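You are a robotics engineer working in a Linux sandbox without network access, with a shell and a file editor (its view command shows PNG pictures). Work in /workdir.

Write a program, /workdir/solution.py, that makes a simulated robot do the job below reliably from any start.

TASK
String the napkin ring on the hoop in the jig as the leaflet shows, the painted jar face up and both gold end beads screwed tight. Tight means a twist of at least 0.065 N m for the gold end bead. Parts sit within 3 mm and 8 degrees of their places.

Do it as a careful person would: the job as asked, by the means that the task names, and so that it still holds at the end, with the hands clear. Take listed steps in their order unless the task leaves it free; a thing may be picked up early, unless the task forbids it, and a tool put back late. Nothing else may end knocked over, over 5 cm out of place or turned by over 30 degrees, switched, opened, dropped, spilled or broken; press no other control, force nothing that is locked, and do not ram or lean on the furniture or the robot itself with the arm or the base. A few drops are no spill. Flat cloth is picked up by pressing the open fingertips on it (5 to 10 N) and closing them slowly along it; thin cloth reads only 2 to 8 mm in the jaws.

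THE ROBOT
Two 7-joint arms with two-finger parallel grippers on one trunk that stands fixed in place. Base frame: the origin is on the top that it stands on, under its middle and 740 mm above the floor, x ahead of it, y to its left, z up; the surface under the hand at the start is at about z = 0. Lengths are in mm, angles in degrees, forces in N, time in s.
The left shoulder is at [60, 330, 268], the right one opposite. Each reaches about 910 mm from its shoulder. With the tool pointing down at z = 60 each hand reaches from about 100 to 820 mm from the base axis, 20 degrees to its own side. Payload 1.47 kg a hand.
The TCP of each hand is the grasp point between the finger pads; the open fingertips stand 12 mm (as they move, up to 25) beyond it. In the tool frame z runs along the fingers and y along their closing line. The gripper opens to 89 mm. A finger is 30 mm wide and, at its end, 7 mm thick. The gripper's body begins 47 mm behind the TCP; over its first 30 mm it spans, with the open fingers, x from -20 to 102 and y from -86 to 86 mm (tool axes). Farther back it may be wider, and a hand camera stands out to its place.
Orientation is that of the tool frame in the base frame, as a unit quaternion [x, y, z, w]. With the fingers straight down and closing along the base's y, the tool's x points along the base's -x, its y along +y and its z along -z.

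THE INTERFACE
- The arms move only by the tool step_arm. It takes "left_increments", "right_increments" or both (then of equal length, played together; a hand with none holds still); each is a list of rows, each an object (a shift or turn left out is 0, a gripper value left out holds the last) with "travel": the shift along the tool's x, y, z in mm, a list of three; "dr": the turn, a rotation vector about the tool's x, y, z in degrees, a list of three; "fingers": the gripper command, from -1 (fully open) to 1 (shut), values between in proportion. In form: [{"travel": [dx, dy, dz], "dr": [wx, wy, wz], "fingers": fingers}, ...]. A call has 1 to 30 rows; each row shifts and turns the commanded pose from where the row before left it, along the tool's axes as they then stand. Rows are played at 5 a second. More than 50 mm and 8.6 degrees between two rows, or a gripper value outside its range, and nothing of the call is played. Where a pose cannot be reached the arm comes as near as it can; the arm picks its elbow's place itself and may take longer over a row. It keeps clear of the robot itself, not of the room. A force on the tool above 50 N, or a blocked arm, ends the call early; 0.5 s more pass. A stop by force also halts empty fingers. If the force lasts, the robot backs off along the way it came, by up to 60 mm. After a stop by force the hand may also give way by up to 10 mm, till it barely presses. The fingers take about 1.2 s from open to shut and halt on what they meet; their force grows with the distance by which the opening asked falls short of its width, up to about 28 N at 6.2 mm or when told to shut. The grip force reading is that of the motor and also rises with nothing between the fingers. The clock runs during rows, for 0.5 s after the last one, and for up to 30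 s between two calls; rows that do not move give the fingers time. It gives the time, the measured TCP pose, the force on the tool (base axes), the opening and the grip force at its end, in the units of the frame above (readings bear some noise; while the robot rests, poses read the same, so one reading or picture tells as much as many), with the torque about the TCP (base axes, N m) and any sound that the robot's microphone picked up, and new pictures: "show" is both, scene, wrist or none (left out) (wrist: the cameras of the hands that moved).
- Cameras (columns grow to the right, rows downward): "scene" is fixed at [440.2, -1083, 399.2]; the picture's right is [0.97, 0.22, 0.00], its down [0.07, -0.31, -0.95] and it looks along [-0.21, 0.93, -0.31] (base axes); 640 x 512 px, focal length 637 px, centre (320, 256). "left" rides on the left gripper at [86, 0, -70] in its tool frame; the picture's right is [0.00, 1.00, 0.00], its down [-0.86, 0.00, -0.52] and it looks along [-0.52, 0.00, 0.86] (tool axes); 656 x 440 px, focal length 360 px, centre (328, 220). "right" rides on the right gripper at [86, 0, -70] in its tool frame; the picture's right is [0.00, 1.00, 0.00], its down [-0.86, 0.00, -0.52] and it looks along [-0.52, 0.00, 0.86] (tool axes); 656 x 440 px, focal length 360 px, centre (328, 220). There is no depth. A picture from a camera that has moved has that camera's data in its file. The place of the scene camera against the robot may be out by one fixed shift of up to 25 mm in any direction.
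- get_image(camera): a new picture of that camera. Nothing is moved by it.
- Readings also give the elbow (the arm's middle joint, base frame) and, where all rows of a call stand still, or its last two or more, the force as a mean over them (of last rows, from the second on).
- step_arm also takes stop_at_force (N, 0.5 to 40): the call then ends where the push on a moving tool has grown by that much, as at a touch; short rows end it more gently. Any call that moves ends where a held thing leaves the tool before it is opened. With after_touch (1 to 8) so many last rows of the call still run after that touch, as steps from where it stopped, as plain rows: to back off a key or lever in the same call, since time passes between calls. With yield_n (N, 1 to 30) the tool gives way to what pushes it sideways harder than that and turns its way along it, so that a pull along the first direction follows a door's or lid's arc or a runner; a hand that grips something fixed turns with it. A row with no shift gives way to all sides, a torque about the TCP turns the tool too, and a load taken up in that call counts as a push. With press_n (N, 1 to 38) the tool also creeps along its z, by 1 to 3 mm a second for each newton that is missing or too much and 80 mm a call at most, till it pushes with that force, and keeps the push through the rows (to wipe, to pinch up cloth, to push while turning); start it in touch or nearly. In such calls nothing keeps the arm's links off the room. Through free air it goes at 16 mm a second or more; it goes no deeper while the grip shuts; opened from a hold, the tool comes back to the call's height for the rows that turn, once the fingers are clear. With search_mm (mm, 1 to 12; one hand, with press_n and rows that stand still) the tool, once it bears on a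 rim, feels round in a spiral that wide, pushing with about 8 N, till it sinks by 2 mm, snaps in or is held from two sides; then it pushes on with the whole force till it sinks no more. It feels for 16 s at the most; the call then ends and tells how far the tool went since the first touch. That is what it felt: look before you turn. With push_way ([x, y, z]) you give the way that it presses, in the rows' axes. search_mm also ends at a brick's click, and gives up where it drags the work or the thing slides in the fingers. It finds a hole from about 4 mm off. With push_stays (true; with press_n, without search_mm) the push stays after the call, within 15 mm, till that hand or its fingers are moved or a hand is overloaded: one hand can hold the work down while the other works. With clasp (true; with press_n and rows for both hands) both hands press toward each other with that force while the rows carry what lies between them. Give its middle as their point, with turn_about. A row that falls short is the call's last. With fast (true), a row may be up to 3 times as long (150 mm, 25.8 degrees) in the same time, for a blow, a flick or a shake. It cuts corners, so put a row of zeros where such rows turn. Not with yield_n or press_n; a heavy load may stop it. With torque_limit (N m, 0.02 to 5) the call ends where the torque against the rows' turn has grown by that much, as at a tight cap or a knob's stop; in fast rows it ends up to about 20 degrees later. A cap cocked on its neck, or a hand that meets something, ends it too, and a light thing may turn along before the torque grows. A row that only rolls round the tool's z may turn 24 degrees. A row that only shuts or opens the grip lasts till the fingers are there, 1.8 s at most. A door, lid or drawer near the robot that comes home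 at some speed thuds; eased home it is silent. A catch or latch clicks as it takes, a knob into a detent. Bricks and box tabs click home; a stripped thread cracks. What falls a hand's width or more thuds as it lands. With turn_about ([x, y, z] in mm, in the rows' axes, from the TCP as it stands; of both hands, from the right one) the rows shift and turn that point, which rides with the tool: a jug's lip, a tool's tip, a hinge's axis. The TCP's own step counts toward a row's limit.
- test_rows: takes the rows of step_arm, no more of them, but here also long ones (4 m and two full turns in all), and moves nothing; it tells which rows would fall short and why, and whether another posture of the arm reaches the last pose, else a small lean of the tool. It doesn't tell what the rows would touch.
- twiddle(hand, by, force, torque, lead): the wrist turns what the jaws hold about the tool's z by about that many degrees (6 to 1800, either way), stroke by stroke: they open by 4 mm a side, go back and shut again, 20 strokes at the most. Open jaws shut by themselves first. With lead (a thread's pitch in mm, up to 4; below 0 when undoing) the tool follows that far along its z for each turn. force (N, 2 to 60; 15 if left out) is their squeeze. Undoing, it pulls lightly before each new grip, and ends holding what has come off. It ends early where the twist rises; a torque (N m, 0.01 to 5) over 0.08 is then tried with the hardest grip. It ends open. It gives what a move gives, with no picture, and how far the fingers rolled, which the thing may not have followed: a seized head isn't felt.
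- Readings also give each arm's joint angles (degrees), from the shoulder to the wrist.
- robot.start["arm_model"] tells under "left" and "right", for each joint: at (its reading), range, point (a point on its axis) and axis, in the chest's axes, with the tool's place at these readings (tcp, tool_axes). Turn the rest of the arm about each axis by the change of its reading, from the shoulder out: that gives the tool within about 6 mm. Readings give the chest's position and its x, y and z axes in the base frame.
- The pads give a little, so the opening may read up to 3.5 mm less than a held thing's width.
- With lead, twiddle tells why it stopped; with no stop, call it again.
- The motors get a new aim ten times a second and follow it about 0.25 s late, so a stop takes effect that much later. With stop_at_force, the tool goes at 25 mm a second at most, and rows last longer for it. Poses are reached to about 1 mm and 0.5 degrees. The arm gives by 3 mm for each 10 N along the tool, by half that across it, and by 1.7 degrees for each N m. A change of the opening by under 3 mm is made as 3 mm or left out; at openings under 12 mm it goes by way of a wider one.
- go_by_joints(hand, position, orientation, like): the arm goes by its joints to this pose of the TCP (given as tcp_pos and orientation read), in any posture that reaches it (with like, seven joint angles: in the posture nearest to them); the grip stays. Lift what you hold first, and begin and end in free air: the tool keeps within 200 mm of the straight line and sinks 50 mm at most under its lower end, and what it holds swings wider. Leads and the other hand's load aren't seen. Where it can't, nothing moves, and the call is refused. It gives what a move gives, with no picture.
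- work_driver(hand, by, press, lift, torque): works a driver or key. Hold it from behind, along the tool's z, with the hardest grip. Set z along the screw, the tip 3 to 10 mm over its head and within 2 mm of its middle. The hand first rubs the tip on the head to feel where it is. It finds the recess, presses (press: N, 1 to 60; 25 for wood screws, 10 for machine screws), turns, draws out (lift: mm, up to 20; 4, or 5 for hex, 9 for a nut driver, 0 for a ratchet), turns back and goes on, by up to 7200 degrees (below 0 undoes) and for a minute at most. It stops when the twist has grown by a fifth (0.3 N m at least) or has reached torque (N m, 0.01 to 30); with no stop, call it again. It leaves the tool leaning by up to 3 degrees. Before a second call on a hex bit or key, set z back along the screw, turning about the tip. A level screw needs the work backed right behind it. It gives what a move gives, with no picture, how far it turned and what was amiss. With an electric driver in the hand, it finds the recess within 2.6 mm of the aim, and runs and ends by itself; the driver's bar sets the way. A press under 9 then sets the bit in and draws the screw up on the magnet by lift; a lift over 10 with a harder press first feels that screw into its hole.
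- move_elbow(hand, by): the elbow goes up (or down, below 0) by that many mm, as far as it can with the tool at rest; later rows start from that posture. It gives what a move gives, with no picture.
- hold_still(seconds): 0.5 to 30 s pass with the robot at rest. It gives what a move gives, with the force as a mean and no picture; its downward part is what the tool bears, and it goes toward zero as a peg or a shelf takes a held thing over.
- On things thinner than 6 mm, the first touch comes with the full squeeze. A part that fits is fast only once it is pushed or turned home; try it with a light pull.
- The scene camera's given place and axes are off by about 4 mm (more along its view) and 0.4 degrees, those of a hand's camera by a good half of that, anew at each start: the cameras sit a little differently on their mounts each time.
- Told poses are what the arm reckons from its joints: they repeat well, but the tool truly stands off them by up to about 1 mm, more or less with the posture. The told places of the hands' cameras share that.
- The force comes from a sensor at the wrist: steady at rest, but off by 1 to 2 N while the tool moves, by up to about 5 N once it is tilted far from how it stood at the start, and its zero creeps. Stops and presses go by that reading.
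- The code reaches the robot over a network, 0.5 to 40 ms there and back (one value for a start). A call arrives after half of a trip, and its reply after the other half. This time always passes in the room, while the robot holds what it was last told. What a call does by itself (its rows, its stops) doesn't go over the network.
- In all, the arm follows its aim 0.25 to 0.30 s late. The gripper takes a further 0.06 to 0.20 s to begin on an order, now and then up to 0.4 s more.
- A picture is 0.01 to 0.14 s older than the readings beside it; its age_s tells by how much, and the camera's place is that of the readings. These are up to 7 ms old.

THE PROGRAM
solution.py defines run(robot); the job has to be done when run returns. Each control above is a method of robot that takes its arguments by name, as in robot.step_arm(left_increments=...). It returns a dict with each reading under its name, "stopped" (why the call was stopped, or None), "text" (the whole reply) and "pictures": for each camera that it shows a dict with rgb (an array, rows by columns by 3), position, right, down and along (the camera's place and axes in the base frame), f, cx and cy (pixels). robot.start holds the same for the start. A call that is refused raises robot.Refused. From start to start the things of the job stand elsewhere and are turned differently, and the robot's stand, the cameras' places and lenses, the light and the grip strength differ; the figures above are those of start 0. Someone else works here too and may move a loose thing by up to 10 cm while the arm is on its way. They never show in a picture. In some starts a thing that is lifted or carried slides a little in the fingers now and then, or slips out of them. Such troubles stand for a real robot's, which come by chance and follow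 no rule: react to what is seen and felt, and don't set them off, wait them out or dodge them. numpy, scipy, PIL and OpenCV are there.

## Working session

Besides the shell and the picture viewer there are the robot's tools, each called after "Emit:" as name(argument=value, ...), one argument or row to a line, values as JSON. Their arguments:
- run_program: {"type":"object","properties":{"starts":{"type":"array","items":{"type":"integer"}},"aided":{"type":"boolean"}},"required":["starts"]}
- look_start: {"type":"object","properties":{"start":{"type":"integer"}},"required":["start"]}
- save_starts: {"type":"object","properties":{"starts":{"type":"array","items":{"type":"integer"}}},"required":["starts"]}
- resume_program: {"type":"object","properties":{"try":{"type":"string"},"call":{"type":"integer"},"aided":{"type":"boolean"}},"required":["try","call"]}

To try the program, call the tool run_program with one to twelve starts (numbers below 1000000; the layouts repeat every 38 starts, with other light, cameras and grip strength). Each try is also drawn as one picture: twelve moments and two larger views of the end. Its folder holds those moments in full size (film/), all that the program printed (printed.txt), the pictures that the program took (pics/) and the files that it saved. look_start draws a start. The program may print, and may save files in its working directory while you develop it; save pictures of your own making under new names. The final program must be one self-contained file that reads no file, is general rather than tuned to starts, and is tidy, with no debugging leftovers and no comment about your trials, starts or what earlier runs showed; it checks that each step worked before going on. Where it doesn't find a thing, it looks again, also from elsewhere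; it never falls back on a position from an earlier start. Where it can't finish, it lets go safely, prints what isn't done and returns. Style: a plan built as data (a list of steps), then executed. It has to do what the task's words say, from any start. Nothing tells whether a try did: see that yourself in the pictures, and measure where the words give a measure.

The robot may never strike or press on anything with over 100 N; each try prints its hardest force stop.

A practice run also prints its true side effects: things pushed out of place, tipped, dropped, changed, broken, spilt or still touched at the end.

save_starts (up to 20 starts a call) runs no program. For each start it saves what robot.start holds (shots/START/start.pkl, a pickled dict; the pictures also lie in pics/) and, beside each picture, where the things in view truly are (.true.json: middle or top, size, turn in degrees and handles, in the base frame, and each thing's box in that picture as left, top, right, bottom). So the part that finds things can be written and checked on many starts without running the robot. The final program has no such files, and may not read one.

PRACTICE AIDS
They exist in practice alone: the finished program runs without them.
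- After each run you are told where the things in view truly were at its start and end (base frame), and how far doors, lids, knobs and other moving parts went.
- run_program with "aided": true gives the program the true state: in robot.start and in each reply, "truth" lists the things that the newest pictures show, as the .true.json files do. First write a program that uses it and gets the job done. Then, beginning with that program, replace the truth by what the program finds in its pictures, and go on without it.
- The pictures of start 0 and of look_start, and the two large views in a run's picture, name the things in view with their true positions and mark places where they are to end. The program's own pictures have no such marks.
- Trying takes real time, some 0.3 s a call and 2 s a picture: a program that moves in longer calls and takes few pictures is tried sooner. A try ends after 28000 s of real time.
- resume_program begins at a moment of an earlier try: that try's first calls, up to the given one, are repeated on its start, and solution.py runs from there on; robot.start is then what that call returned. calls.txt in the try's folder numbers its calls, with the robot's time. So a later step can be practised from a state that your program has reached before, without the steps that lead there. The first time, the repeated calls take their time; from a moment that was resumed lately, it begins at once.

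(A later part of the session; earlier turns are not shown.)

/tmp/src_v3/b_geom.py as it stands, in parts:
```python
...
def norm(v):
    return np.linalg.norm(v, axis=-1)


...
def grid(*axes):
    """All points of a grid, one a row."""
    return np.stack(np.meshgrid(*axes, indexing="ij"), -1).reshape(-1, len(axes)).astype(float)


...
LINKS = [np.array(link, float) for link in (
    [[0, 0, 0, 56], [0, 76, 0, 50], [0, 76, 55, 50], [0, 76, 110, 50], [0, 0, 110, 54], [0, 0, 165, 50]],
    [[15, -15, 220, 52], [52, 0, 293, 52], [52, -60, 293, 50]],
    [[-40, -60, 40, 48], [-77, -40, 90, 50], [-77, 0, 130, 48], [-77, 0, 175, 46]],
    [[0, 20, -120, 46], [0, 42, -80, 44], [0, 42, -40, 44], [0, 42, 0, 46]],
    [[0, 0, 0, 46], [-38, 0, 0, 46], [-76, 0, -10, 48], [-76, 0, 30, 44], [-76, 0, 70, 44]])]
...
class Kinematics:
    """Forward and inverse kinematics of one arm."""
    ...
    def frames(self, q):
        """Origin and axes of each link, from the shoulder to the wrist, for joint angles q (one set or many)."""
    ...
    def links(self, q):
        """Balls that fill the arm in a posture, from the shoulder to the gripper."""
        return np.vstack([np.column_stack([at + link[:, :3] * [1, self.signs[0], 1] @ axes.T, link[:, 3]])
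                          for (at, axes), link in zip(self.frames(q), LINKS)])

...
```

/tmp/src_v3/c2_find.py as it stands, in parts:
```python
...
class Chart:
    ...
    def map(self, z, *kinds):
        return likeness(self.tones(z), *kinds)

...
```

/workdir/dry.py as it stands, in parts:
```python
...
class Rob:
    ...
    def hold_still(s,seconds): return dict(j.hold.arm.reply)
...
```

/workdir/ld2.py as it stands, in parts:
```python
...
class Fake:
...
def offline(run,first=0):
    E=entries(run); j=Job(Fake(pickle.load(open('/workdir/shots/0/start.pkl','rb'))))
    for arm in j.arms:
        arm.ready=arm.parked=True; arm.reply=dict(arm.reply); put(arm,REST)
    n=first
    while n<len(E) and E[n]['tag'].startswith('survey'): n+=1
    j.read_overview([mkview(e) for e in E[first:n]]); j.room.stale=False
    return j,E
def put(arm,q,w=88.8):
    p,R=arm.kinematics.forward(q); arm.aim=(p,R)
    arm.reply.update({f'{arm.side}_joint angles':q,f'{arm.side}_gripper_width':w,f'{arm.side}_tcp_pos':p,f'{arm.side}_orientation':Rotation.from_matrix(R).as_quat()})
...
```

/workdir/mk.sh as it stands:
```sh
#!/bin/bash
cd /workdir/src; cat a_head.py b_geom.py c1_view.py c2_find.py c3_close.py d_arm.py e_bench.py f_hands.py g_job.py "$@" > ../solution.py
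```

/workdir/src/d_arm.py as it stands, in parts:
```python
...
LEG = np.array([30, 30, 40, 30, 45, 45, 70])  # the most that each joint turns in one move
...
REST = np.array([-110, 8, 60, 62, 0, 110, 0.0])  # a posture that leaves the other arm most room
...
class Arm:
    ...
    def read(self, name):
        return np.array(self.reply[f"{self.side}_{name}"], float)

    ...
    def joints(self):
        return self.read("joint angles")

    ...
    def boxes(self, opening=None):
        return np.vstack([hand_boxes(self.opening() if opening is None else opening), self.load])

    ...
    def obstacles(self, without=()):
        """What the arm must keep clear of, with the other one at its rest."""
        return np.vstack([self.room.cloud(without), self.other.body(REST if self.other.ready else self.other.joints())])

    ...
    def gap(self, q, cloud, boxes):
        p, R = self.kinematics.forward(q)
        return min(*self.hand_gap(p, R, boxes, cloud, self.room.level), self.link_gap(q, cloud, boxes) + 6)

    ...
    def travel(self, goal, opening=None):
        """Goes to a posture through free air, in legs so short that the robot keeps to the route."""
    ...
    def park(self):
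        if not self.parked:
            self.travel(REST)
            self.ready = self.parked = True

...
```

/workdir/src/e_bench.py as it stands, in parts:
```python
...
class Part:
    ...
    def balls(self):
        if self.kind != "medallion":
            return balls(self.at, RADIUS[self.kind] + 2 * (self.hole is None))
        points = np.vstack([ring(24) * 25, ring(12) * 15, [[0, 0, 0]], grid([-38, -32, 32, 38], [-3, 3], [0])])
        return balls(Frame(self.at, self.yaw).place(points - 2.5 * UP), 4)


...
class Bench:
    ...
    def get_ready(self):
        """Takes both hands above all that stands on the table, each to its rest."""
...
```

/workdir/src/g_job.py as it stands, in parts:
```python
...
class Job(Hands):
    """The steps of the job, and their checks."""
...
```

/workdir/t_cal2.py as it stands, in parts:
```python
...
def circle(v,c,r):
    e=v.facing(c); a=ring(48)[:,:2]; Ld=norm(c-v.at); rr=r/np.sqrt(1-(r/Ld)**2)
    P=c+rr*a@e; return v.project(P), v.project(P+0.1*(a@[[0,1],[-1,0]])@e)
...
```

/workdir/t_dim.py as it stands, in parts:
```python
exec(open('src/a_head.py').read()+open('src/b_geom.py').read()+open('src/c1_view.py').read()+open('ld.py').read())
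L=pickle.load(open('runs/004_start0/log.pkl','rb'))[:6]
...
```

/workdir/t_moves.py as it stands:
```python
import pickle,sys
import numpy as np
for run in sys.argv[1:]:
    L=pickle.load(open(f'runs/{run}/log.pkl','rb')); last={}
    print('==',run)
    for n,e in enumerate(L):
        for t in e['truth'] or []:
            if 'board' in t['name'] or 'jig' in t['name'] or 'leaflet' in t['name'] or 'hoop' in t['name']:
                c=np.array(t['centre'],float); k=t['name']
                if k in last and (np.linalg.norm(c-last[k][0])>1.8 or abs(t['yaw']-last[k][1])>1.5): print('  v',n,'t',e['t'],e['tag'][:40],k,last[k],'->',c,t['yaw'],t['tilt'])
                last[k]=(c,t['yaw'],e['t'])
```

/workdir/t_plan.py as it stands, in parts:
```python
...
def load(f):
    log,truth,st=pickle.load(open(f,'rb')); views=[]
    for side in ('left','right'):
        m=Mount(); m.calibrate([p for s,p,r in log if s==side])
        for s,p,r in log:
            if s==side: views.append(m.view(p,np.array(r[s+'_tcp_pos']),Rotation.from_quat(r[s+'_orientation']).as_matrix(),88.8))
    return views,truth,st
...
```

View /workdir/runs/035_start35/film.png

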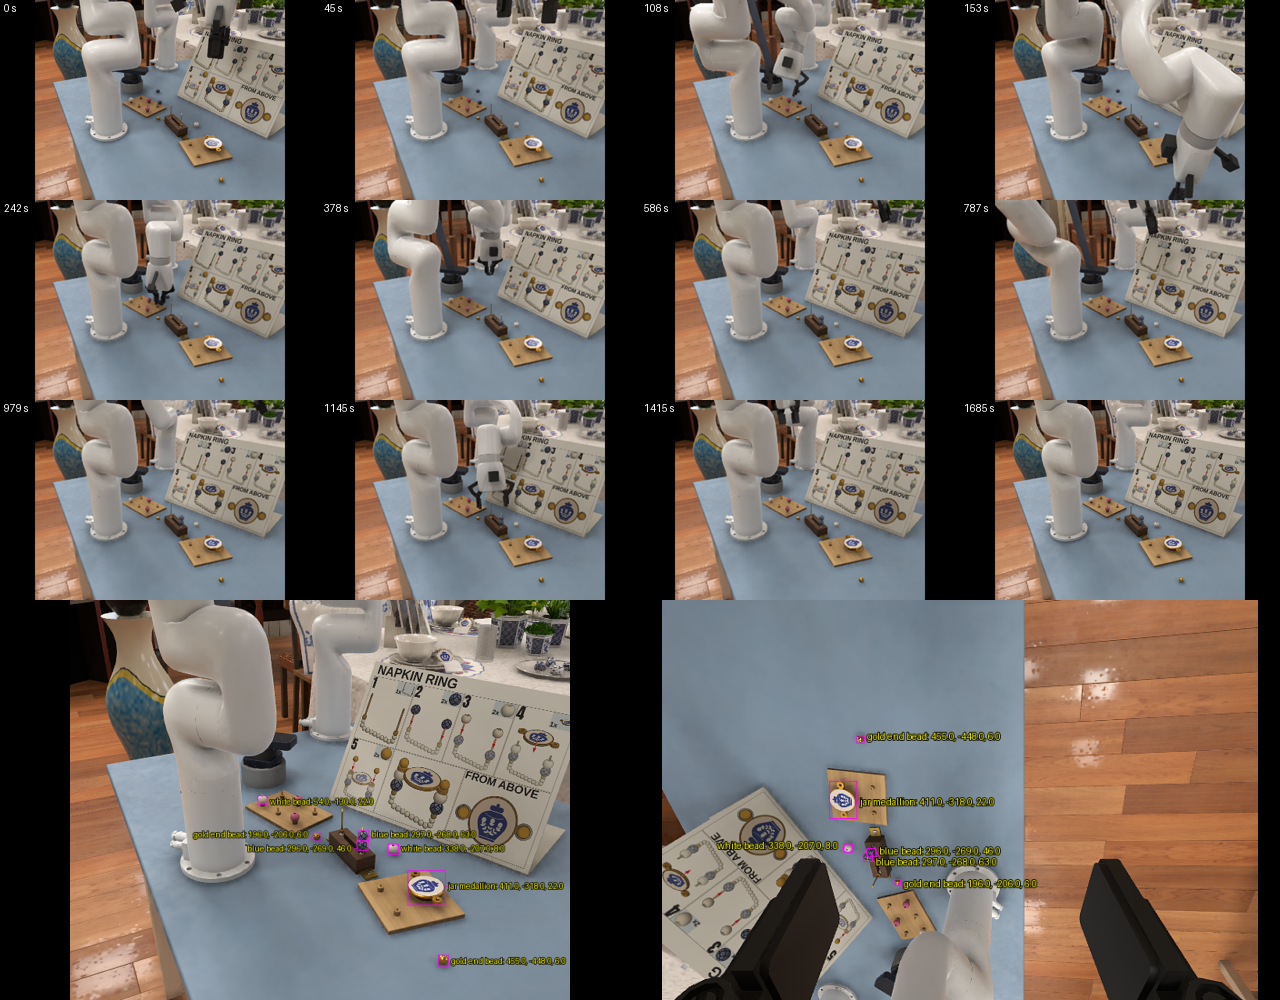

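```bash
cd /workdir; python t_moves.py 035_start35; python t_moves.py 035_start42; cat > t_s.py <<'E'
exec(open("ld2.py").read())
for run,side,q,name in (('035_start42',0,[49,55,24,115,9,-62,-20],'hoop'),('035_start35',1,[57,38,16,92,13,79,-143],'leaflet')):
    j,E=offline(run); arm=j.arms[side]; q=np.array(q,float)
    F=arm.kinematics.frames(q); c=j.room.things[name]
    at,axes=F[3]
    d=norm(c[:,:3]-at)-c[:,3]
    for i in np.argsort(d)[:4]:
        print(run,c[i].round(),round(d[i]),'fork frame',((c[i,:3]-at)@axes*[1,arm.kinematics.signs[0],1]).round(),'hand frame',((c[i,:3]-at)@F[4][1]*[1,arm.kinematics.signs[0],1]).round())
    print('wrist',at.round(),arm.kinematics.signs)
E
python t_s.py; grep -n "threaded  blue 0" -A3 runs/035_start35/dev.txt | head -8 | cut -c1-220
```

```text
== 035_start35
  v 52 t 426.1 inspect  blue[120. 150.   8.] yaw -150.0 napkin ring leaflet (array([440., -21., 133.]), -30.0, 357.4) -> [402. -42. 133.] -21.0 0
== 035_start42
035_start42 [222.   1.  81.   9.] 67 fork frame [ 36. -66. -14.] hand frame [  4. -66. -38.]
035_start42 [222.   1.  73.   9.] 69 fork frame [ 37. -69.  -7.] hand frame [ 11. -69. -36.]
035_start42 [222.   1.  65.   9.] 72 fork frame [ 38. -72.   1.] hand frame [ 18. -72. -33.]
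035_start42 [222.   1.  57.   9.] 75 fork frame [ 39. -74.   8.] hand frame [ 25. -74. -31.]
wrist [192. -67.  97.] [-1.  1. -1.  1. -1.  1. -1.]
035_start35 [277. 118. 265.  14.] 60 fork frame [ 44. -60.  -2.] hand frame [ 11. -60.  43.]
035_start35 [277. 118. 265.  14.] 60 fork frame [ 44. -60.  -2.] hand frame [ 11. -60.  43.]
035_start35 [279. 121. 252.  14.] 69 fork frame [ 52. -64.   8.] hand frame [  2. -64.  52.]
035_start35 [290. 111. 265.  14.] 70 fork frame [ 41. -73.  -6.] hand frame [ 13. -73.  39.]
wrist [252. 167. 315.] [1. 1. 1. 1. 1. 1. 1.]
77:  271 #178  > threaded  blue 0
78-  274 #182   = spot_ball (v35 v36) blue [ 296.64 -269.16   45.8 ] (4 4 6) -> ([ 294.24 -269.16   50.1 ] 2.02) 
79-  274 #182  < threaded  -> False  TRUE blue bead [296, -269, 46] y24 t0 TRUE brass hoo [272, -244, 46] y-45 t0
80-  274 #182  > thread  blue 0
--
154:  476 #305  > threaded  blue 0
155-  479 #309   = spot_ball (v58 v59) blue [ 296.89 -268.66   45.8 ] (4 4 6) -> ([ 295.89 -271.06   48.6 ] 1.90) 
156-  479 #309  < threaded  -> True  TRUE blue bead [296, -269, 46] y24 t0 TRUE brass hoo [272, -244, 46] y-45 t0
```

```bash
cd /workdir; cat > t_u.py <<'E'
exec(open("ld2.py").read())
ims=[]
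for n in map(int,sys.argv[1:]):
    st=pickle.load(open(f'shots/{n}/start.pkl','rb')); pic=st['pictures']['scene']
    im=cv2.resize(pic['rgb'][...,::-1].copy(),None,fx=2,fy=2,interpolation=cv2.INTER_CUBIC); im=np.ascontiguousarray(im)
    cnt=0
    for side in ('left','right'):
        K=Kinematics(st,side); L=K.links(np.array(st[side+'_joint angles']))
        for i,b in enumerate(L):
            d=b[:3]-pic['position']; z=d@pic['along']
            u=(d@pic['right']/z*pic['f']+pic['cx'])*2; v=(d@pic['down']/z*pic['f']+pic['cy'])*2
            cv2.circle(im,(int(u),int(v)),int(b[3]/z*pic['f']*2),[(0,0,255),(0,160,0),(255,0,0),(255,0,255),(0,140,255)][np.searchsorted([6,9,13,17],i,side='right')],1)
            if i==17: cnt+= 100<u<1180 and 100<v<900
    print(n,cnt,np.round(pic['position']))
    if cnt: ims.append(im)
if ims: cv2.imwrite('v/e.png',np.hstack(ims[:2]))
E
python t_u.py $(seq 0 37) | awk '$2>0'
```

```text
22 2 [-211. 1800.  921.]
27 1 [ -311. -1107.   794.]
```

```bash
cd /workdir; python t_u.py 22 27; ls runs/035_start42/film runs/035_start42 | head -40
```

```text
22 2 [-211. 1800.  921.]
27 1 [ -311. -1107.   794.]
runs/035_start42:
calls.txt
dev.txt
film
film.png
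log.pkl
moves.pkl
pics
printed.txt
solution.py

runs/035_start42/film:
00_0s.png
01_21s.png
02_57s.png
03_94s.png
04_123s.png
05_154s.png
06_223s.png
07_283s.png
08_349s.png
09_434s.png
10_599s.png
11_671s.png
```

View /workdir/v/e.png

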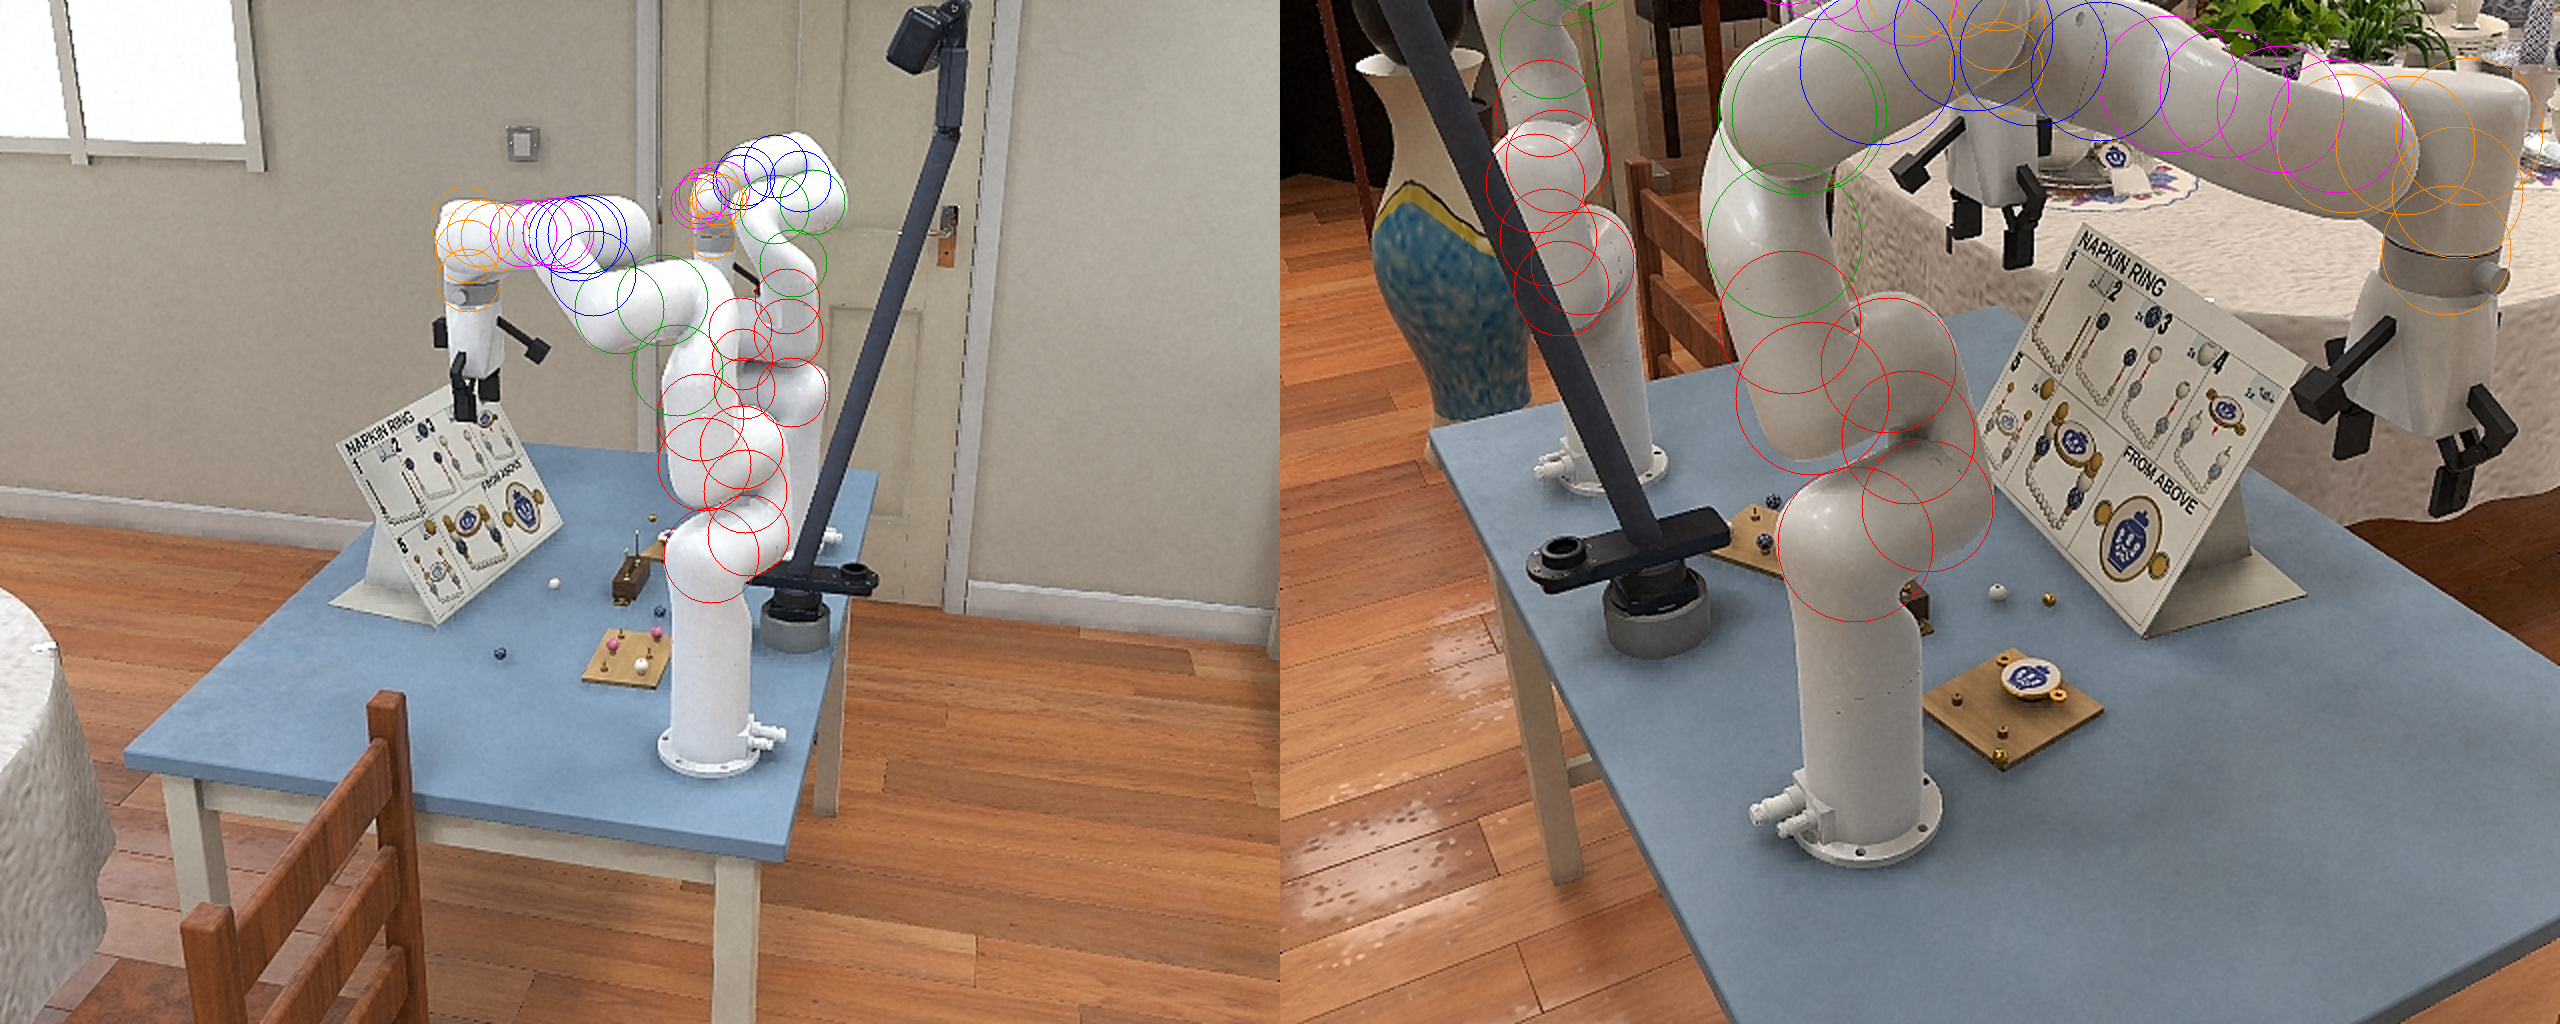

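```bash
cd /workdir; cat > src/x10.py <<'E'

def run(robot):
    job=Job(robot); job.get_ready(); rng=np.random.default_rng(1); out=[]
    job.room.level=300
    job.room.things['table']=balls(grid(np.arange(200,900,60),np.arange(-400,500,60),[230]),50)
    def shot(side):
        r=robot.get_image(camera='scene'); pic=dict(r['pictures']['scene']); pic['rgb']=cv2.imencode('.png',pic['rgb'])[1]
        out.append((side,[a.joints() for a in job.arms],pic))
    shot(None)
    for arm in job.arms:
        n=0
        while n<36:
            q=np.array([rng.uniform(-100,100),rng.uniform(-50,50),rng.uniform(-90,90),rng.uniform(40,150),rng.uniform(-150,150),rng.uniform(-80,110),rng.uniform(-100,100)])
            q=arm.joints()+np.clip(q-arm.joints(),-2*LEG,2*LEG)
            if arm.gap(q,arm.obstacles(),arm.boxes())<39 or arm.kinematics.links(q)[:,2].max()>720: continue
            try: arm.travel(q)
            except Trouble as e: print(e); continue
            robot.hold_still(seconds=0.5); shot(arm.side); n+=1
        arm.park()
    pickle.dump((out,robot.start),open('c.pkl','wb'))
E
cat > src/x_pk.py <<'E'
import pickle
E
./mk.sh x_pk.py x10.py
```

```text
(no output)
```

Emit:
run_program(
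  starts=[22],
  aided=true,
)

```text
start 22: the simulator could not run this start; take another
```

Emit:
run_program(
  starts=[60],
  aided=true,
)

```text
start 60: the simulator could not run this start; take another
```

```bash
cd /workdir; ls runs | tail -4; ls runs/036* runs/037* 2>/dev/null; python - <<'E'
import pickle,numpy as np
for n in range(38):
    p=pickle.load(open(f'shots/{n}/start.pkl','rb'))['pictures']['scene']
    d=np.array([200,0,450])-p['position']; z=d@p['along']
    print(n,np.round(p['position']),round(p['f']),'uv',round(d@p['right']/z*p['f']+p['cx']),round(d@p['down']/z*p['f']+p['cy']),end=' | ' if n%2==0 else '\n')
E
free -m; df -h /workdir /tmp | cat
```

```text
035_start42
035_start68
036_start22
037_start60
runs/036_start22:
pics
printed.txt
solution.py

runs/037_start60:
pics
printed.txt
solution.py
0 [  440. -1083.   399.] 637 uv 324 12 | 1 [1144.  286.  599.] 634 uv 254 -64
2 [1057. -560.  675.] 632 uv 264 8 | 3 [1084.  269.  808.] 666 uv 292 -109
4 [-15. 144. 952.] 593 uv 342 182 | 5 [-41. -58. 996.] 614 uv 271 144
6 [1196.  361.  608.] 612 uv 323 -24 | 7 [-272.  451.  674.] 657 uv 205 50
8 [1085.  176.  717.] 619 uv 229 -67 | 9 [1203. -206.  379.] 651 uv 343 -13
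10 [ -96. -470.  848.] 703 uv 303 86 | 11 [ 684. -992.  432.] 521 uv 456 67
12 [1223.  331.  583.] 656 uv 270 -77 | 13 [-305.  372.  621.] 703 uv 323 11
14 [-156. -268.  714.] 677 uv 28 136 | 15 [1032.  477.  704.] 591 uv 385 -19
16 [535. 818. 666.] 634 uv 220 -90 | 17 [1065. -255.  752.] 568 uv 362 -37
18 [ 696. -852.  313.] 703 uv 325 -37 | 19 [ 431. -992.  436.] 703 uv 261 -31
20 [967. 492. 783.] 652 uv 336 -113 | 21 [1061. -436.  565.] 659 uv 353 -60
22 [-211. 1800.  921.] 703 uv 329 163 | 23 [-173.  246.  659.] 630 uv 578 152
24 [-623.  244.  850.] 703 uv 189 104 | 25 [ 441. -997.  588.] 680 uv 332 -64
26 [ 564. -892.  449.] 703 uv 323 -27 | 27 [ -311. -1107.   794.] 703 uv 273 76
28 [ 953. -639.  607.] 654 uv 265 -52 | 29 [1110.  624.  589.] 638 uv 384 -7
30 [ 630. -925.  369.] 627 uv 387 4 | 31 [1240.  392.  601.] 598 uv 322 -2
32 [-224.  342.  583.] 570 uv 172 29 | 33 [-388.  -57.  680.] 703 uv 20 13
34 [ 498. -984.  363.] 703 uv 349 -55 | 35 [  470. -1001.   514.] 691 uv 364 -47
36 [ 614. -884.  596.] 670 uv 446 -57 | 37 [ 786. -810.  335.] 647 uv 418 -14
               total        used        free      shared  buff/cache   available
Mem:            3984         354        3613          13         252        3630
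Swap:              0           0           0
Filesystem      Size  Used Avail Use% Mounted on
/dev/vda        252G  5.0G   77G   7% /
/dev/vda        252G  5.0G   77G   7% /
```

```bash
cd /workdir; cat runs/036_start22/printed.txt | head; ls runs/036_start22/pics | head
cat > t_v.py <<'E'
exec(open("ld2.py").read())
j=Job(Fake(pickle.load(open('shots/22/start.pkl','rb'))))
for a in j.arms: a.ready=True; a.reply=dict(a.reply); put(a,REST)
j.room.level=300; rng=np.random.default_rng(1); arm=j.arms[0]; G=[]
j.room.things['table']=balls(grid(np.arange(200,900,60),np.arange(-400,500,60),[230]),50)
for i in range(300):
    q=np.array([rng.uniform(-100,100),rng.uniform(-50,50),rng.uniform(-90,90),rng.uniform(40,150),rng.uniform(-150,150),rng.uniform(-80,110),rng.uniform(-100,100)])
    q=arm.joints()+np.clip(q-arm.joints(),-2*LEG,2*LEG)
    G.append((arm.gap(q,arm.obstacles(),arm.boxes()),arm.kinematics.links(q)[:,2].max()))
G=np.array(G); print(G[:,0].max(), ((G[:,0]>=39)&(G[:,1]<=720)).sum())
E
timeout 100 python t_v.py; grep -n "while" src/[a-g]*.py
```

```text
000_left.json
000_left.png
000_right.json
000_right.png
000_scene.json
000_scene.png
012_scene.json
012_scene.png
-1.3343424813522233 0
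src/c2_find.py:124:    while len(found) < len(BOARDS):
src/c2_find.py:167:    while score.max() > 0.1 and len(found) < 5:
src/d_arm.py:17:        while done < length:
src/g_job.py:241:    left = list(itertools.dropwhile(lambda step: carry_out(job, step), PLAN))
```

```bash
cd /workdir; cat src/c2_find.py | sed -n '108,172p'; cat src/c3_close.py | sed -n '1,75p'
```

```text
    along = np.cross(UP, out)
    points = (out + along * np.tile(np.linspace(-0.9, 0.9, 12), 4)[:, None]) * [x, y, 0]

    def outline(place):
        frame, outlines = Frame(np.r_[place[:2], 0], place[2]), []
        for view in views:
            edge = points + np.outer(np.sum(out * (frame.local(view.at) - points), 1) < 0, 8 * UP)
            outlines.append((view.project(frame.place(edge)), view.project(frame.place(edge + along))))
        return outlines

    place, _ = fit_outline(outline, [view.rgb for view in views], np.r_[board.at[:2], board.yaw], (4, 4, 4), (5, 3, 2), 4)
    return Frame(np.r_[place[:2], 0], place[2])


def find_boards(chart):
    wood, table, found = chart.map(8, "wood"), chart.map(8, "table"), {}
    while len(found) < len(BOARDS):
        fits = {name: chart.match([(wood, patch(x, y), 0.5), (wood - table, patch(x, y, (x - 8, y - 8)), 0.25),
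                                   (table - wood, patch(x + 8, y + 8, (x, y)), 0.25)], np.arange(0, 180, 6))
                for name, ((x, y), _) in BOARDS.items() if name not in found}
        name = max(fits, key=lambda name: fits[name][1])
        found[name] = fits[name]
        wood = np.where(chart.inside(fits[name][0], *BOARDS[name][0]), 0, wood)
    return found


def find_table(chart):
    """A map of how far inside the table's edges each place lies, and points of its bare top well inside them."""
    bare = chart.mean(chart.map(0, "table"), disc(15)) > 0.5
    labels, _ = ndimage.label(bare)
    top = np.argwhere(labels == 1 + np.argmax(np.bincount(labels.ravel())[1:]))
    inside = cv2.fillConvexPoly(np.zeros(bare.shape, np.uint8), cv2.convexHull(np.int32(top[:, ::-1])), 1)
    depth = ndimage.distance_transform_edt(np.pad(inside, 1))[1:-1, 1:-1] * chart.step
    return depth, chart.points[::9, ::9][((depth > 100) & ndimage.binary_erosion(bare, iterations=12))[::9, ::9]]


def find_medallion(chart):
    eyelets = np.vstack([disc(7) + [x, 0] for x in (-35, 35)])
    fits = []
    for z in (24, 13, 4):
        white, ink = chart.map(z, "white"), chart.map(z, "ink")
        gold = likeness(chart.tones(z), "gold", slack=(3, 2, 1)) - chart.map(z, "wood", "table")
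        frame, score = chart.match([(ink, disc(14), 1), (white, disc(25, 20), 1), (white + ink, disc(38, 31), -1),
                                    (gold, eyelets, 0.5)], np.arange(0, 180, 10))
        fits.append((Frame(frame.at + z * UP, frame.yaw), score))
    return max(fits, key=lambda found: found[1])


def find_beads(chart, kind, taken):
    """Likely places of beads of a kind, with their scores, best first; none within the mask taken."""
    radius, heights, scores = RADIUS[kind], (7, 15, 22), []
    around = [disc(3.5) + way[:2] * (radius + 7) for way in ring(8)]
    for z in heights:
        tones = chart.tones(z)
        like = likeness(cv2.GaussianBlur(tones, (3, 3), 1), kind)
        alike, ground = (np.sort([chart.mean(image, side) for side in around], 0)
                         for image in (like, likeness(tones, "table", "wood")))
        scores.append((chart.mean(like, disc(radius - 2)) - alike[-2]) * np.clip(2 * ground[3:6].mean(0), 0, 1))
    score, found = np.where(taken, 0, np.max(scores, 0)), []
    while score.max() > 0.1 and len(found) < 5:
        at, value = chart.peak(score)
        here = norm(chart.points - at)
        found.append((at + heights[np.argmax(np.array(scores)[:, here == 0])] * UP, value))
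        score[here < 1.7 * radius] = 0
    return found


# ---------------------------------------------------------------- measuring things from near by

WAYS = all_ways(1500)
SHADE = (4, 1.6, 1.6)
MARKS = {"blue": 8.8, "white": 7.4, "gold": 5.1}  # how far from a bead's middle its pattern or its hole shows
CLEAR_BALL = {"blue": 0.45, "white": 0.7, "gold": 0.7}  # the least scores at which a bead counts as seen
CLEAR_HOLE = {"blue": 0.1, "white": 0.2, "gold": 0.3}
EYELETS = POSTS * [1, 1, 0]
THICKNESS = 4.2


def ball_map(view, kind, guess):
    """For a square facing the camera round a guess, half a mm a cell: how well a bead's colour and rim show there."""
    radius, steps = RADIUS[kind], np.arange(-32, 32.1, 0.5)
    square = guess + grid(steps, steps).reshape(len(steps), -1, 2) @ view.facing(guess)
    cells = grid(steps, steps)[:, ::-1].reshape(len(steps), -1, 2) * 2 + len(steps) / 2
    rgb = cv2.GaussianBlur(view.at_points(square, view.rgb), (3, 3), 0.7)
    like = likeness(cv2.GaussianBlur(view.at_points(square), (11, 11), 2.5), kind, slack=SHADE)
    colour = rim = 0
    for way in ring(40)[:, :2] * 2:
        inner, outer, beyond = (sample(rgb, cells + way * (radius + r)) for r in (-0.7, 0.7, 2.1))
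        rim += np.nan_to_num(np.tanh(norm(outer - inner) / 30) - 0.7 * np.tanh(norm(beyond - outer) / 30))
        colour += np.nan_to_num(sample(like, cells + way * radius * 0.6) - sample(like, cells + way * (radius + 3)))
    return np.float32(0.7 * colour + rim) / 40


def spot_ball(views, kind, guess, reach):
    """Where, within reach of a guess, the views best show a bead of this kind, and how clearly (1 is clear enough)."""
    maps, best = [ball_map(view, kind, guess) for view in views], guess
    for span in (np.array(reach), np.minimum(reach, 1.5)):
        places = best + grid(*[np.linspace(-r, r, 2 * int(np.clip(r, 5, 15)) + 1) for r in span])
        shown = 0
        for view, image in zip(views, maps):
            sight = places - view.at
            flat = sight * (norm(guess - view.at) / (sight @ view.way_to(guess)))[:, None] @ view.facing(guess).T
            shown += np.nan_to_num(sample(image, flat[:, ::-1] * 2 + len(image) / 2)) / len(views)
        index = np.argmax(shown - 0.003 * norm(places - guess))
        best = places[index]
    return best, shown[index] / CLEAR_BALL[kind]


def fit_ball(views, kind, guess, spread):
    """A bead's middle from its outline in the views, and the share of the outline that shows."""
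    circle = ring(48)[:, :2]

    def outline(at):
        rims = [view.project(at + RADIUS[kind] * circle @ view.facing(at)) for view in views]
        return [(rim, np.roll(rim, -1, 0) - np.roll(rim, 1, 0) + rim) for rim in rims]

    return fit_outline(outline, [view.rgb for view in views], guess, spread, (2, 1.5), 2.5)


def surface(view, kind, at):
    """A bead's brightness, less its slow changes, in each of WAYS, and how squarely the view shows each."""
    way = view.way_to(at)
    centre = fit_ball([view], kind, spot_ball([view], kind, at, (2, 2, 2))[0], (1, 1, 1))[0]
    centre -= way * ((centre - at) @ way)
    light = view.at_points(centre + MARKS[kind] * WAYS)[:, 0]
    weight = np.clip((WAYS @ -way - 0.3) / 0.3, 0, 1) * ~np.isnan(light)
    light = np.nan_to_num(light)
    light = np.minimum(light, np.percentile(light[weight > 0], 50 if kind == "gold" else 90))
    near = np.exp(7 * (WAYS @ WAYS.T)) * weight
    return light - near @ light / near.sum(1), weight


def find_hole(surfaces, kind):
    """The way that a bead's hole opens, and how clearly it shows: as a dark spot, or as the blue lattice's axis."""
    cosines = np.clip(WAYS @ WAYS.T, -1, 1)
    light, weight = sum(a * b for a, b in surfaces), sum(b for _, b in surfaces)
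    if kind == "blue":
        east = unit(np.cross(UP, WAYS))
        around = np.exp(5j * np.arctan2(np.cross(WAYS, east) @ WAYS.T, east @ WAYS.T))
        across, band = 6.3 * np.arcsin(cosines), np.abs(cosines) < 0.93
```

```bash
cd /workdir; cat > t_w.py <<'E'
exec(open("ld2.py").read())
import json
# overlay the links on film frames; joints from the last go_by_joints before that time (only frames taken right at such a move)
def tiles(run,start):
    M=pickle.load(open(f'runs/{run}/moves.pkl','rb')); st=pickle.load(open(f'shots/{start%38}/start.pkl','rb'))
    cam=json.load(open(f'runs/{run}/pics/000_scene.json'))
    for f in sorted(glob.glob(f'runs/{run}/film/*.png')):
        t=float(f.split('_')[-1][:-5]); m=min(M,key=lambda m:abs(m[0]-t))
        if abs(m[0]-t)<0.55: yield f,m,st,cam
if __name__=='__main__':
    print(open('runs/035_start42/pics/000_scene.json').read())
    for d in sorted(glob.glob('runs/0[23]*_start*')):
        run=d[5:]
        if os.path.exists(d+'/moves.pkl') and os.path.exists(d+'/film'):
            s=int(run.split('start')[1])
            try: print(run,s%38,[f.split('/')[-1] for f,*_ in tiles(run,s)])
            except Exception as e: print(run,e)
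E
timeout 100 python t_w.py
```

```text
{"position": [-49.4, 151.7, 942.4], "right": [-0.3986, -0.9171, 0.0], "down": [-0.8526, 0.3705, -0.3685], "along": [0.338, -0.1469, -0.9296], "f": 587.2, "cx": 320.0, "cy": 256.0, "age_s": 0.108}
025_start58 20 ['01_8s.png', '02_14s.png', '03_21s.png', '04_28s.png', '05_46s.png', '06_46s.png', '07_51s.png', '09_65s.png']
026_start49 11 ['01_7s.png', '02_12s.png', '03_20s.png', '04_26s.png', '05_31s.png', '06_31s.png', '07_46s.png', '08_51s.png', '09_58s.png', '10_64s.png', '11_68s.png']
026_start58 20 ['01_8s.png', '02_19s.png', '03_24s.png', '04_29s.png', '05_54s.png', '06_60s.png', '07_72s.png', '08_79s.png', '09_85s.png', '10_101s.png', '11_103s.png']
027_start49 11 ['01_21s.png', '02_55s.png', '04_100s.png', '05_121s.png', '06_156s.png', '07_184s.png', '08_234s.png', '09_280s.png', '11_393s.png']
027_start58 20 ['01_19s.png', '02_31s.png', '03_63s.png', '04_81s.png', '05_92s.png', '06_114s.png', '07_127s.png', '11_234s.png']
029_start41 3 ['01_32s.png', '02_68s.png', '03_133s.png', '04_186s.png', '05_259s.png', '11_1090s.png']
029_start42 4 ['01_34s.png', '02_69s.png', '03_124s.png', '04_174s.png', '05_247s.png', '06_399s.png', '08_721s.png', '10_995s.png', '11_1136s.png']
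029_start49 11 ['01_47s.png', '02_98s.png', '03_162s.png', '04_255s.png', '05_358s.png', '10_1298s.png', '11_1569s.png']
029_start50 12 ['01_34s.png', '02_82s.png', '03_131s.png', '04_190s.png', '05_271s.png', '06_415s.png', '08_710s.png', '11_1143s.png']
029_start56 18 ['01_43s.png', '02_97s.png', '03_156s.png', '04_244s.png', '05_386s.png', '08_856s.png', '11_1601s.png']
029_start63 25 ['01_48s.png', '02_111s.png', '03_157s.png', '04_248s.png', '05_382s.png', '06_585s.png', '07_760s.png', '09_1115s.png', '10_1375s.png', '11_1640s.png']
029_start68 30 ['01_34s.png', '02_56s.png', '03_102s.png', '04_148s.png', '05_187s.png', '06_265s.png', '08_454s.png', '09_627s.png', '10_695s.png', '11_805s.png']
029_start71 33 ['01_35s.png', '02_95s.png', '03_139s.png', '04_196s.png', '11_1228s.png']
035_start23 23 ['01_34s.png', '02_82s.png', '03_122s.png', '04_171s.png', '11_1030s.png']
035_start29 29 ['01_34s.png', '02_81s.png', '03_127s.png', '04_180s.png', '06_318s.png', '11_1027s.png']
035_start34 34 ['01_34s.png', '02_74s.png', '03_110s.png', '04_160s.png', '07_393s.png', '11_891s.png']
035_start35 35 ['01_45s.png', '02_108s.png', '03_153s.png', '05_378s.png', '06_586s.png', '07_787s.png', '08_979s.png', '09_1145s.png', '10_1415s.png', '11_1685s.png']
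035_start36 36 ['01_34s.png', '02_75s.png', '03_114s.png', '04_142s.png', '05_206s.png', '08_455s.png', '11_851s.png']
035_start37 37 ['01_36s.png', '02_81s.png', '03_122s.png', '04_174s.png', '05_240s.png', '08_576s.png', '11_957s.png']
035_start42 4 ['01_21s.png', '02_57s.png', '03_94s.png', '04_123s.png', '05_154s.png', '06_223s.png', '07_283s.png', '08_349s.png', '10_599s.png', '11_671s.png']
035_start68 30 ['01_34s.png', '02_83s.png', '03_111s.png', '04_157s.png', '05_220s.png', '06_309s.png', '11_967s.png']
```

```bash
cd /workdir; python - <<'E'
import re
s=open('src/b_geom.py').read()
s=s.replace("[[0, 20, -120, 46], [0, 42, -80, 44], [0, 42, -40, 44], [0, 42, 0, 46]],","[[0, -20, -120, 46], [0, -42, -80, 44], [0, -42, -40, 44], [0, -42, 0, 46]],")
open('src/b_geom.py','w').write(s)
E
cat > t_x.py <<'E'
exec(open("t_w.py").read().split("if __name__")[0])
want=[a.split(':') for a in sys.argv[1:]]; ims=[]
for run,pref in want:
    for f,m,st,cam in tiles(run,int(run.split('start')[1])):
        if not f.split('/')[-1].startswith(tuple(pref.split(','))): continue
        im=cv2.imread(f); S=im.shape[1]/640; side=m[1]['hand']
        K=Kinematics(st,side); L=K.links(np.array(m[2][side+'_joint angles'])); c={k:np.array(v) for k,v in cam.items()}
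        d=L[:,:3]-c['position']; z=d@c['along']; u=(d@c['right']/z*c['f']+320)*S; v=(d@c['down']/z*c['f']+256)*S; r=L[:,3]/z*c['f']*S
        ends=np.cumsum([len(l) for l in LINKS])
        k=2 if S<1.5 else 1; im=cv2.resize(im,None,fx=k,fy=k,interpolation=cv2.INTER_CUBIC)
        for i in range(len(L)): cv2.circle(im,(int(u[i]*k),int(v[i]*k)),int(r[i]*k),[(0,0,255),(0,160,0),(255,0,0),(255,0,255),(0,140,255)][np.searchsorted(ends,i,side='right')],2)
        cv2.putText(im,f"{side} {np.round(m[2][side+'_joint angles'])}",(10,30),0,1,(0,0,0),2)
        ims.append(cv2.resize(im,(800,640),interpolation=cv2.INTER_AREA))
ims+= [np.zeros_like(ims[0])]*(len(ims)%2)
cv2.imwrite('v/e.png',np.vstack([np.hstack(ims[i:i+2]) for i in range(0,len(ims),2)]))
E
timeout 100 python t_x.py 035_start42:03,06,08,10
```

```text
(no output)
```

View /workdir/v/e.png

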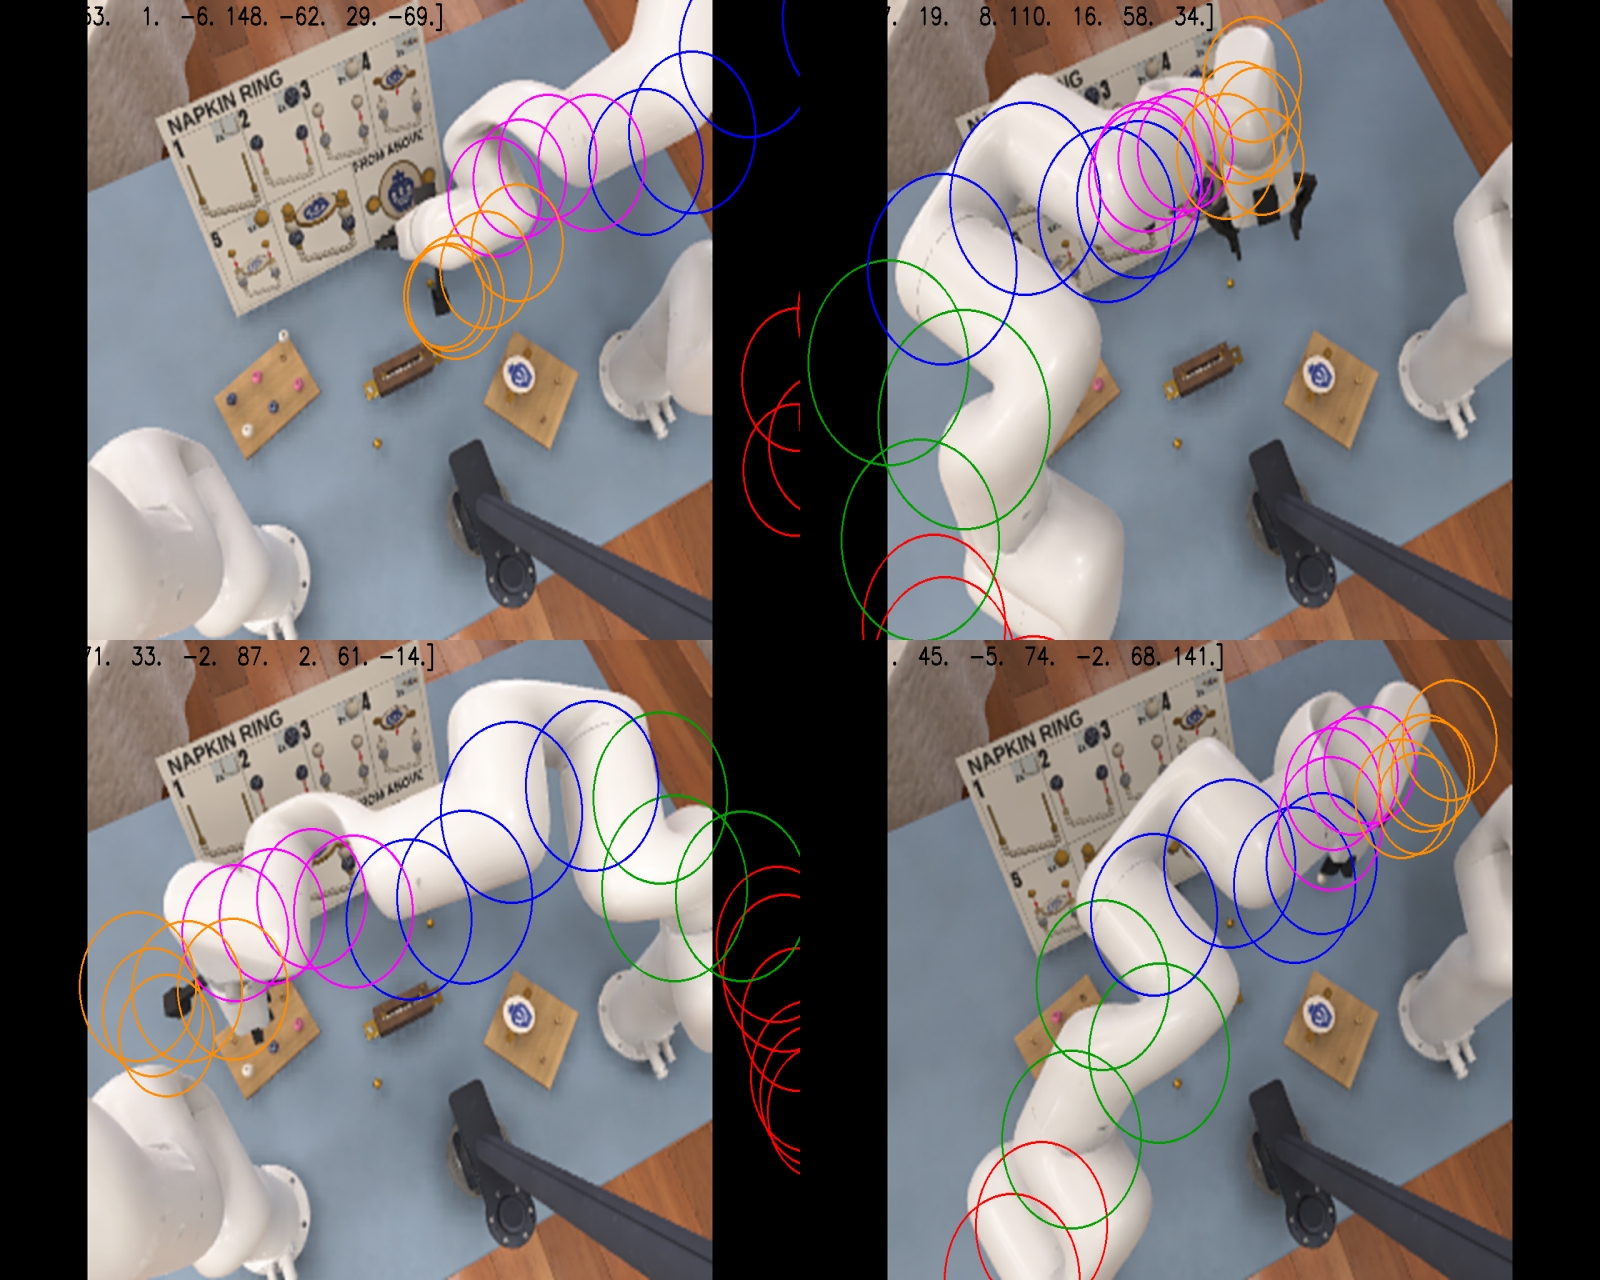

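```bash
cd /workdir; python - <<'E'
s=open('t_x.py').read()
s=s.replace("im=cv2.imread(f); S=im.shape[1]/640;","im=cv2.imread(f); w=round(im.shape[0]*1.25); o=(im.shape[1]-w)//2; im=cv2.resize(im[:,o:o+w],(640,512),interpolation=cv2.INTER_CUBIC); S=1;")
open('t_x.py','w').write(s)
E
timeout 100 python t_x.py 035_start42:03,06,08,10
```

```text
(no output)
```

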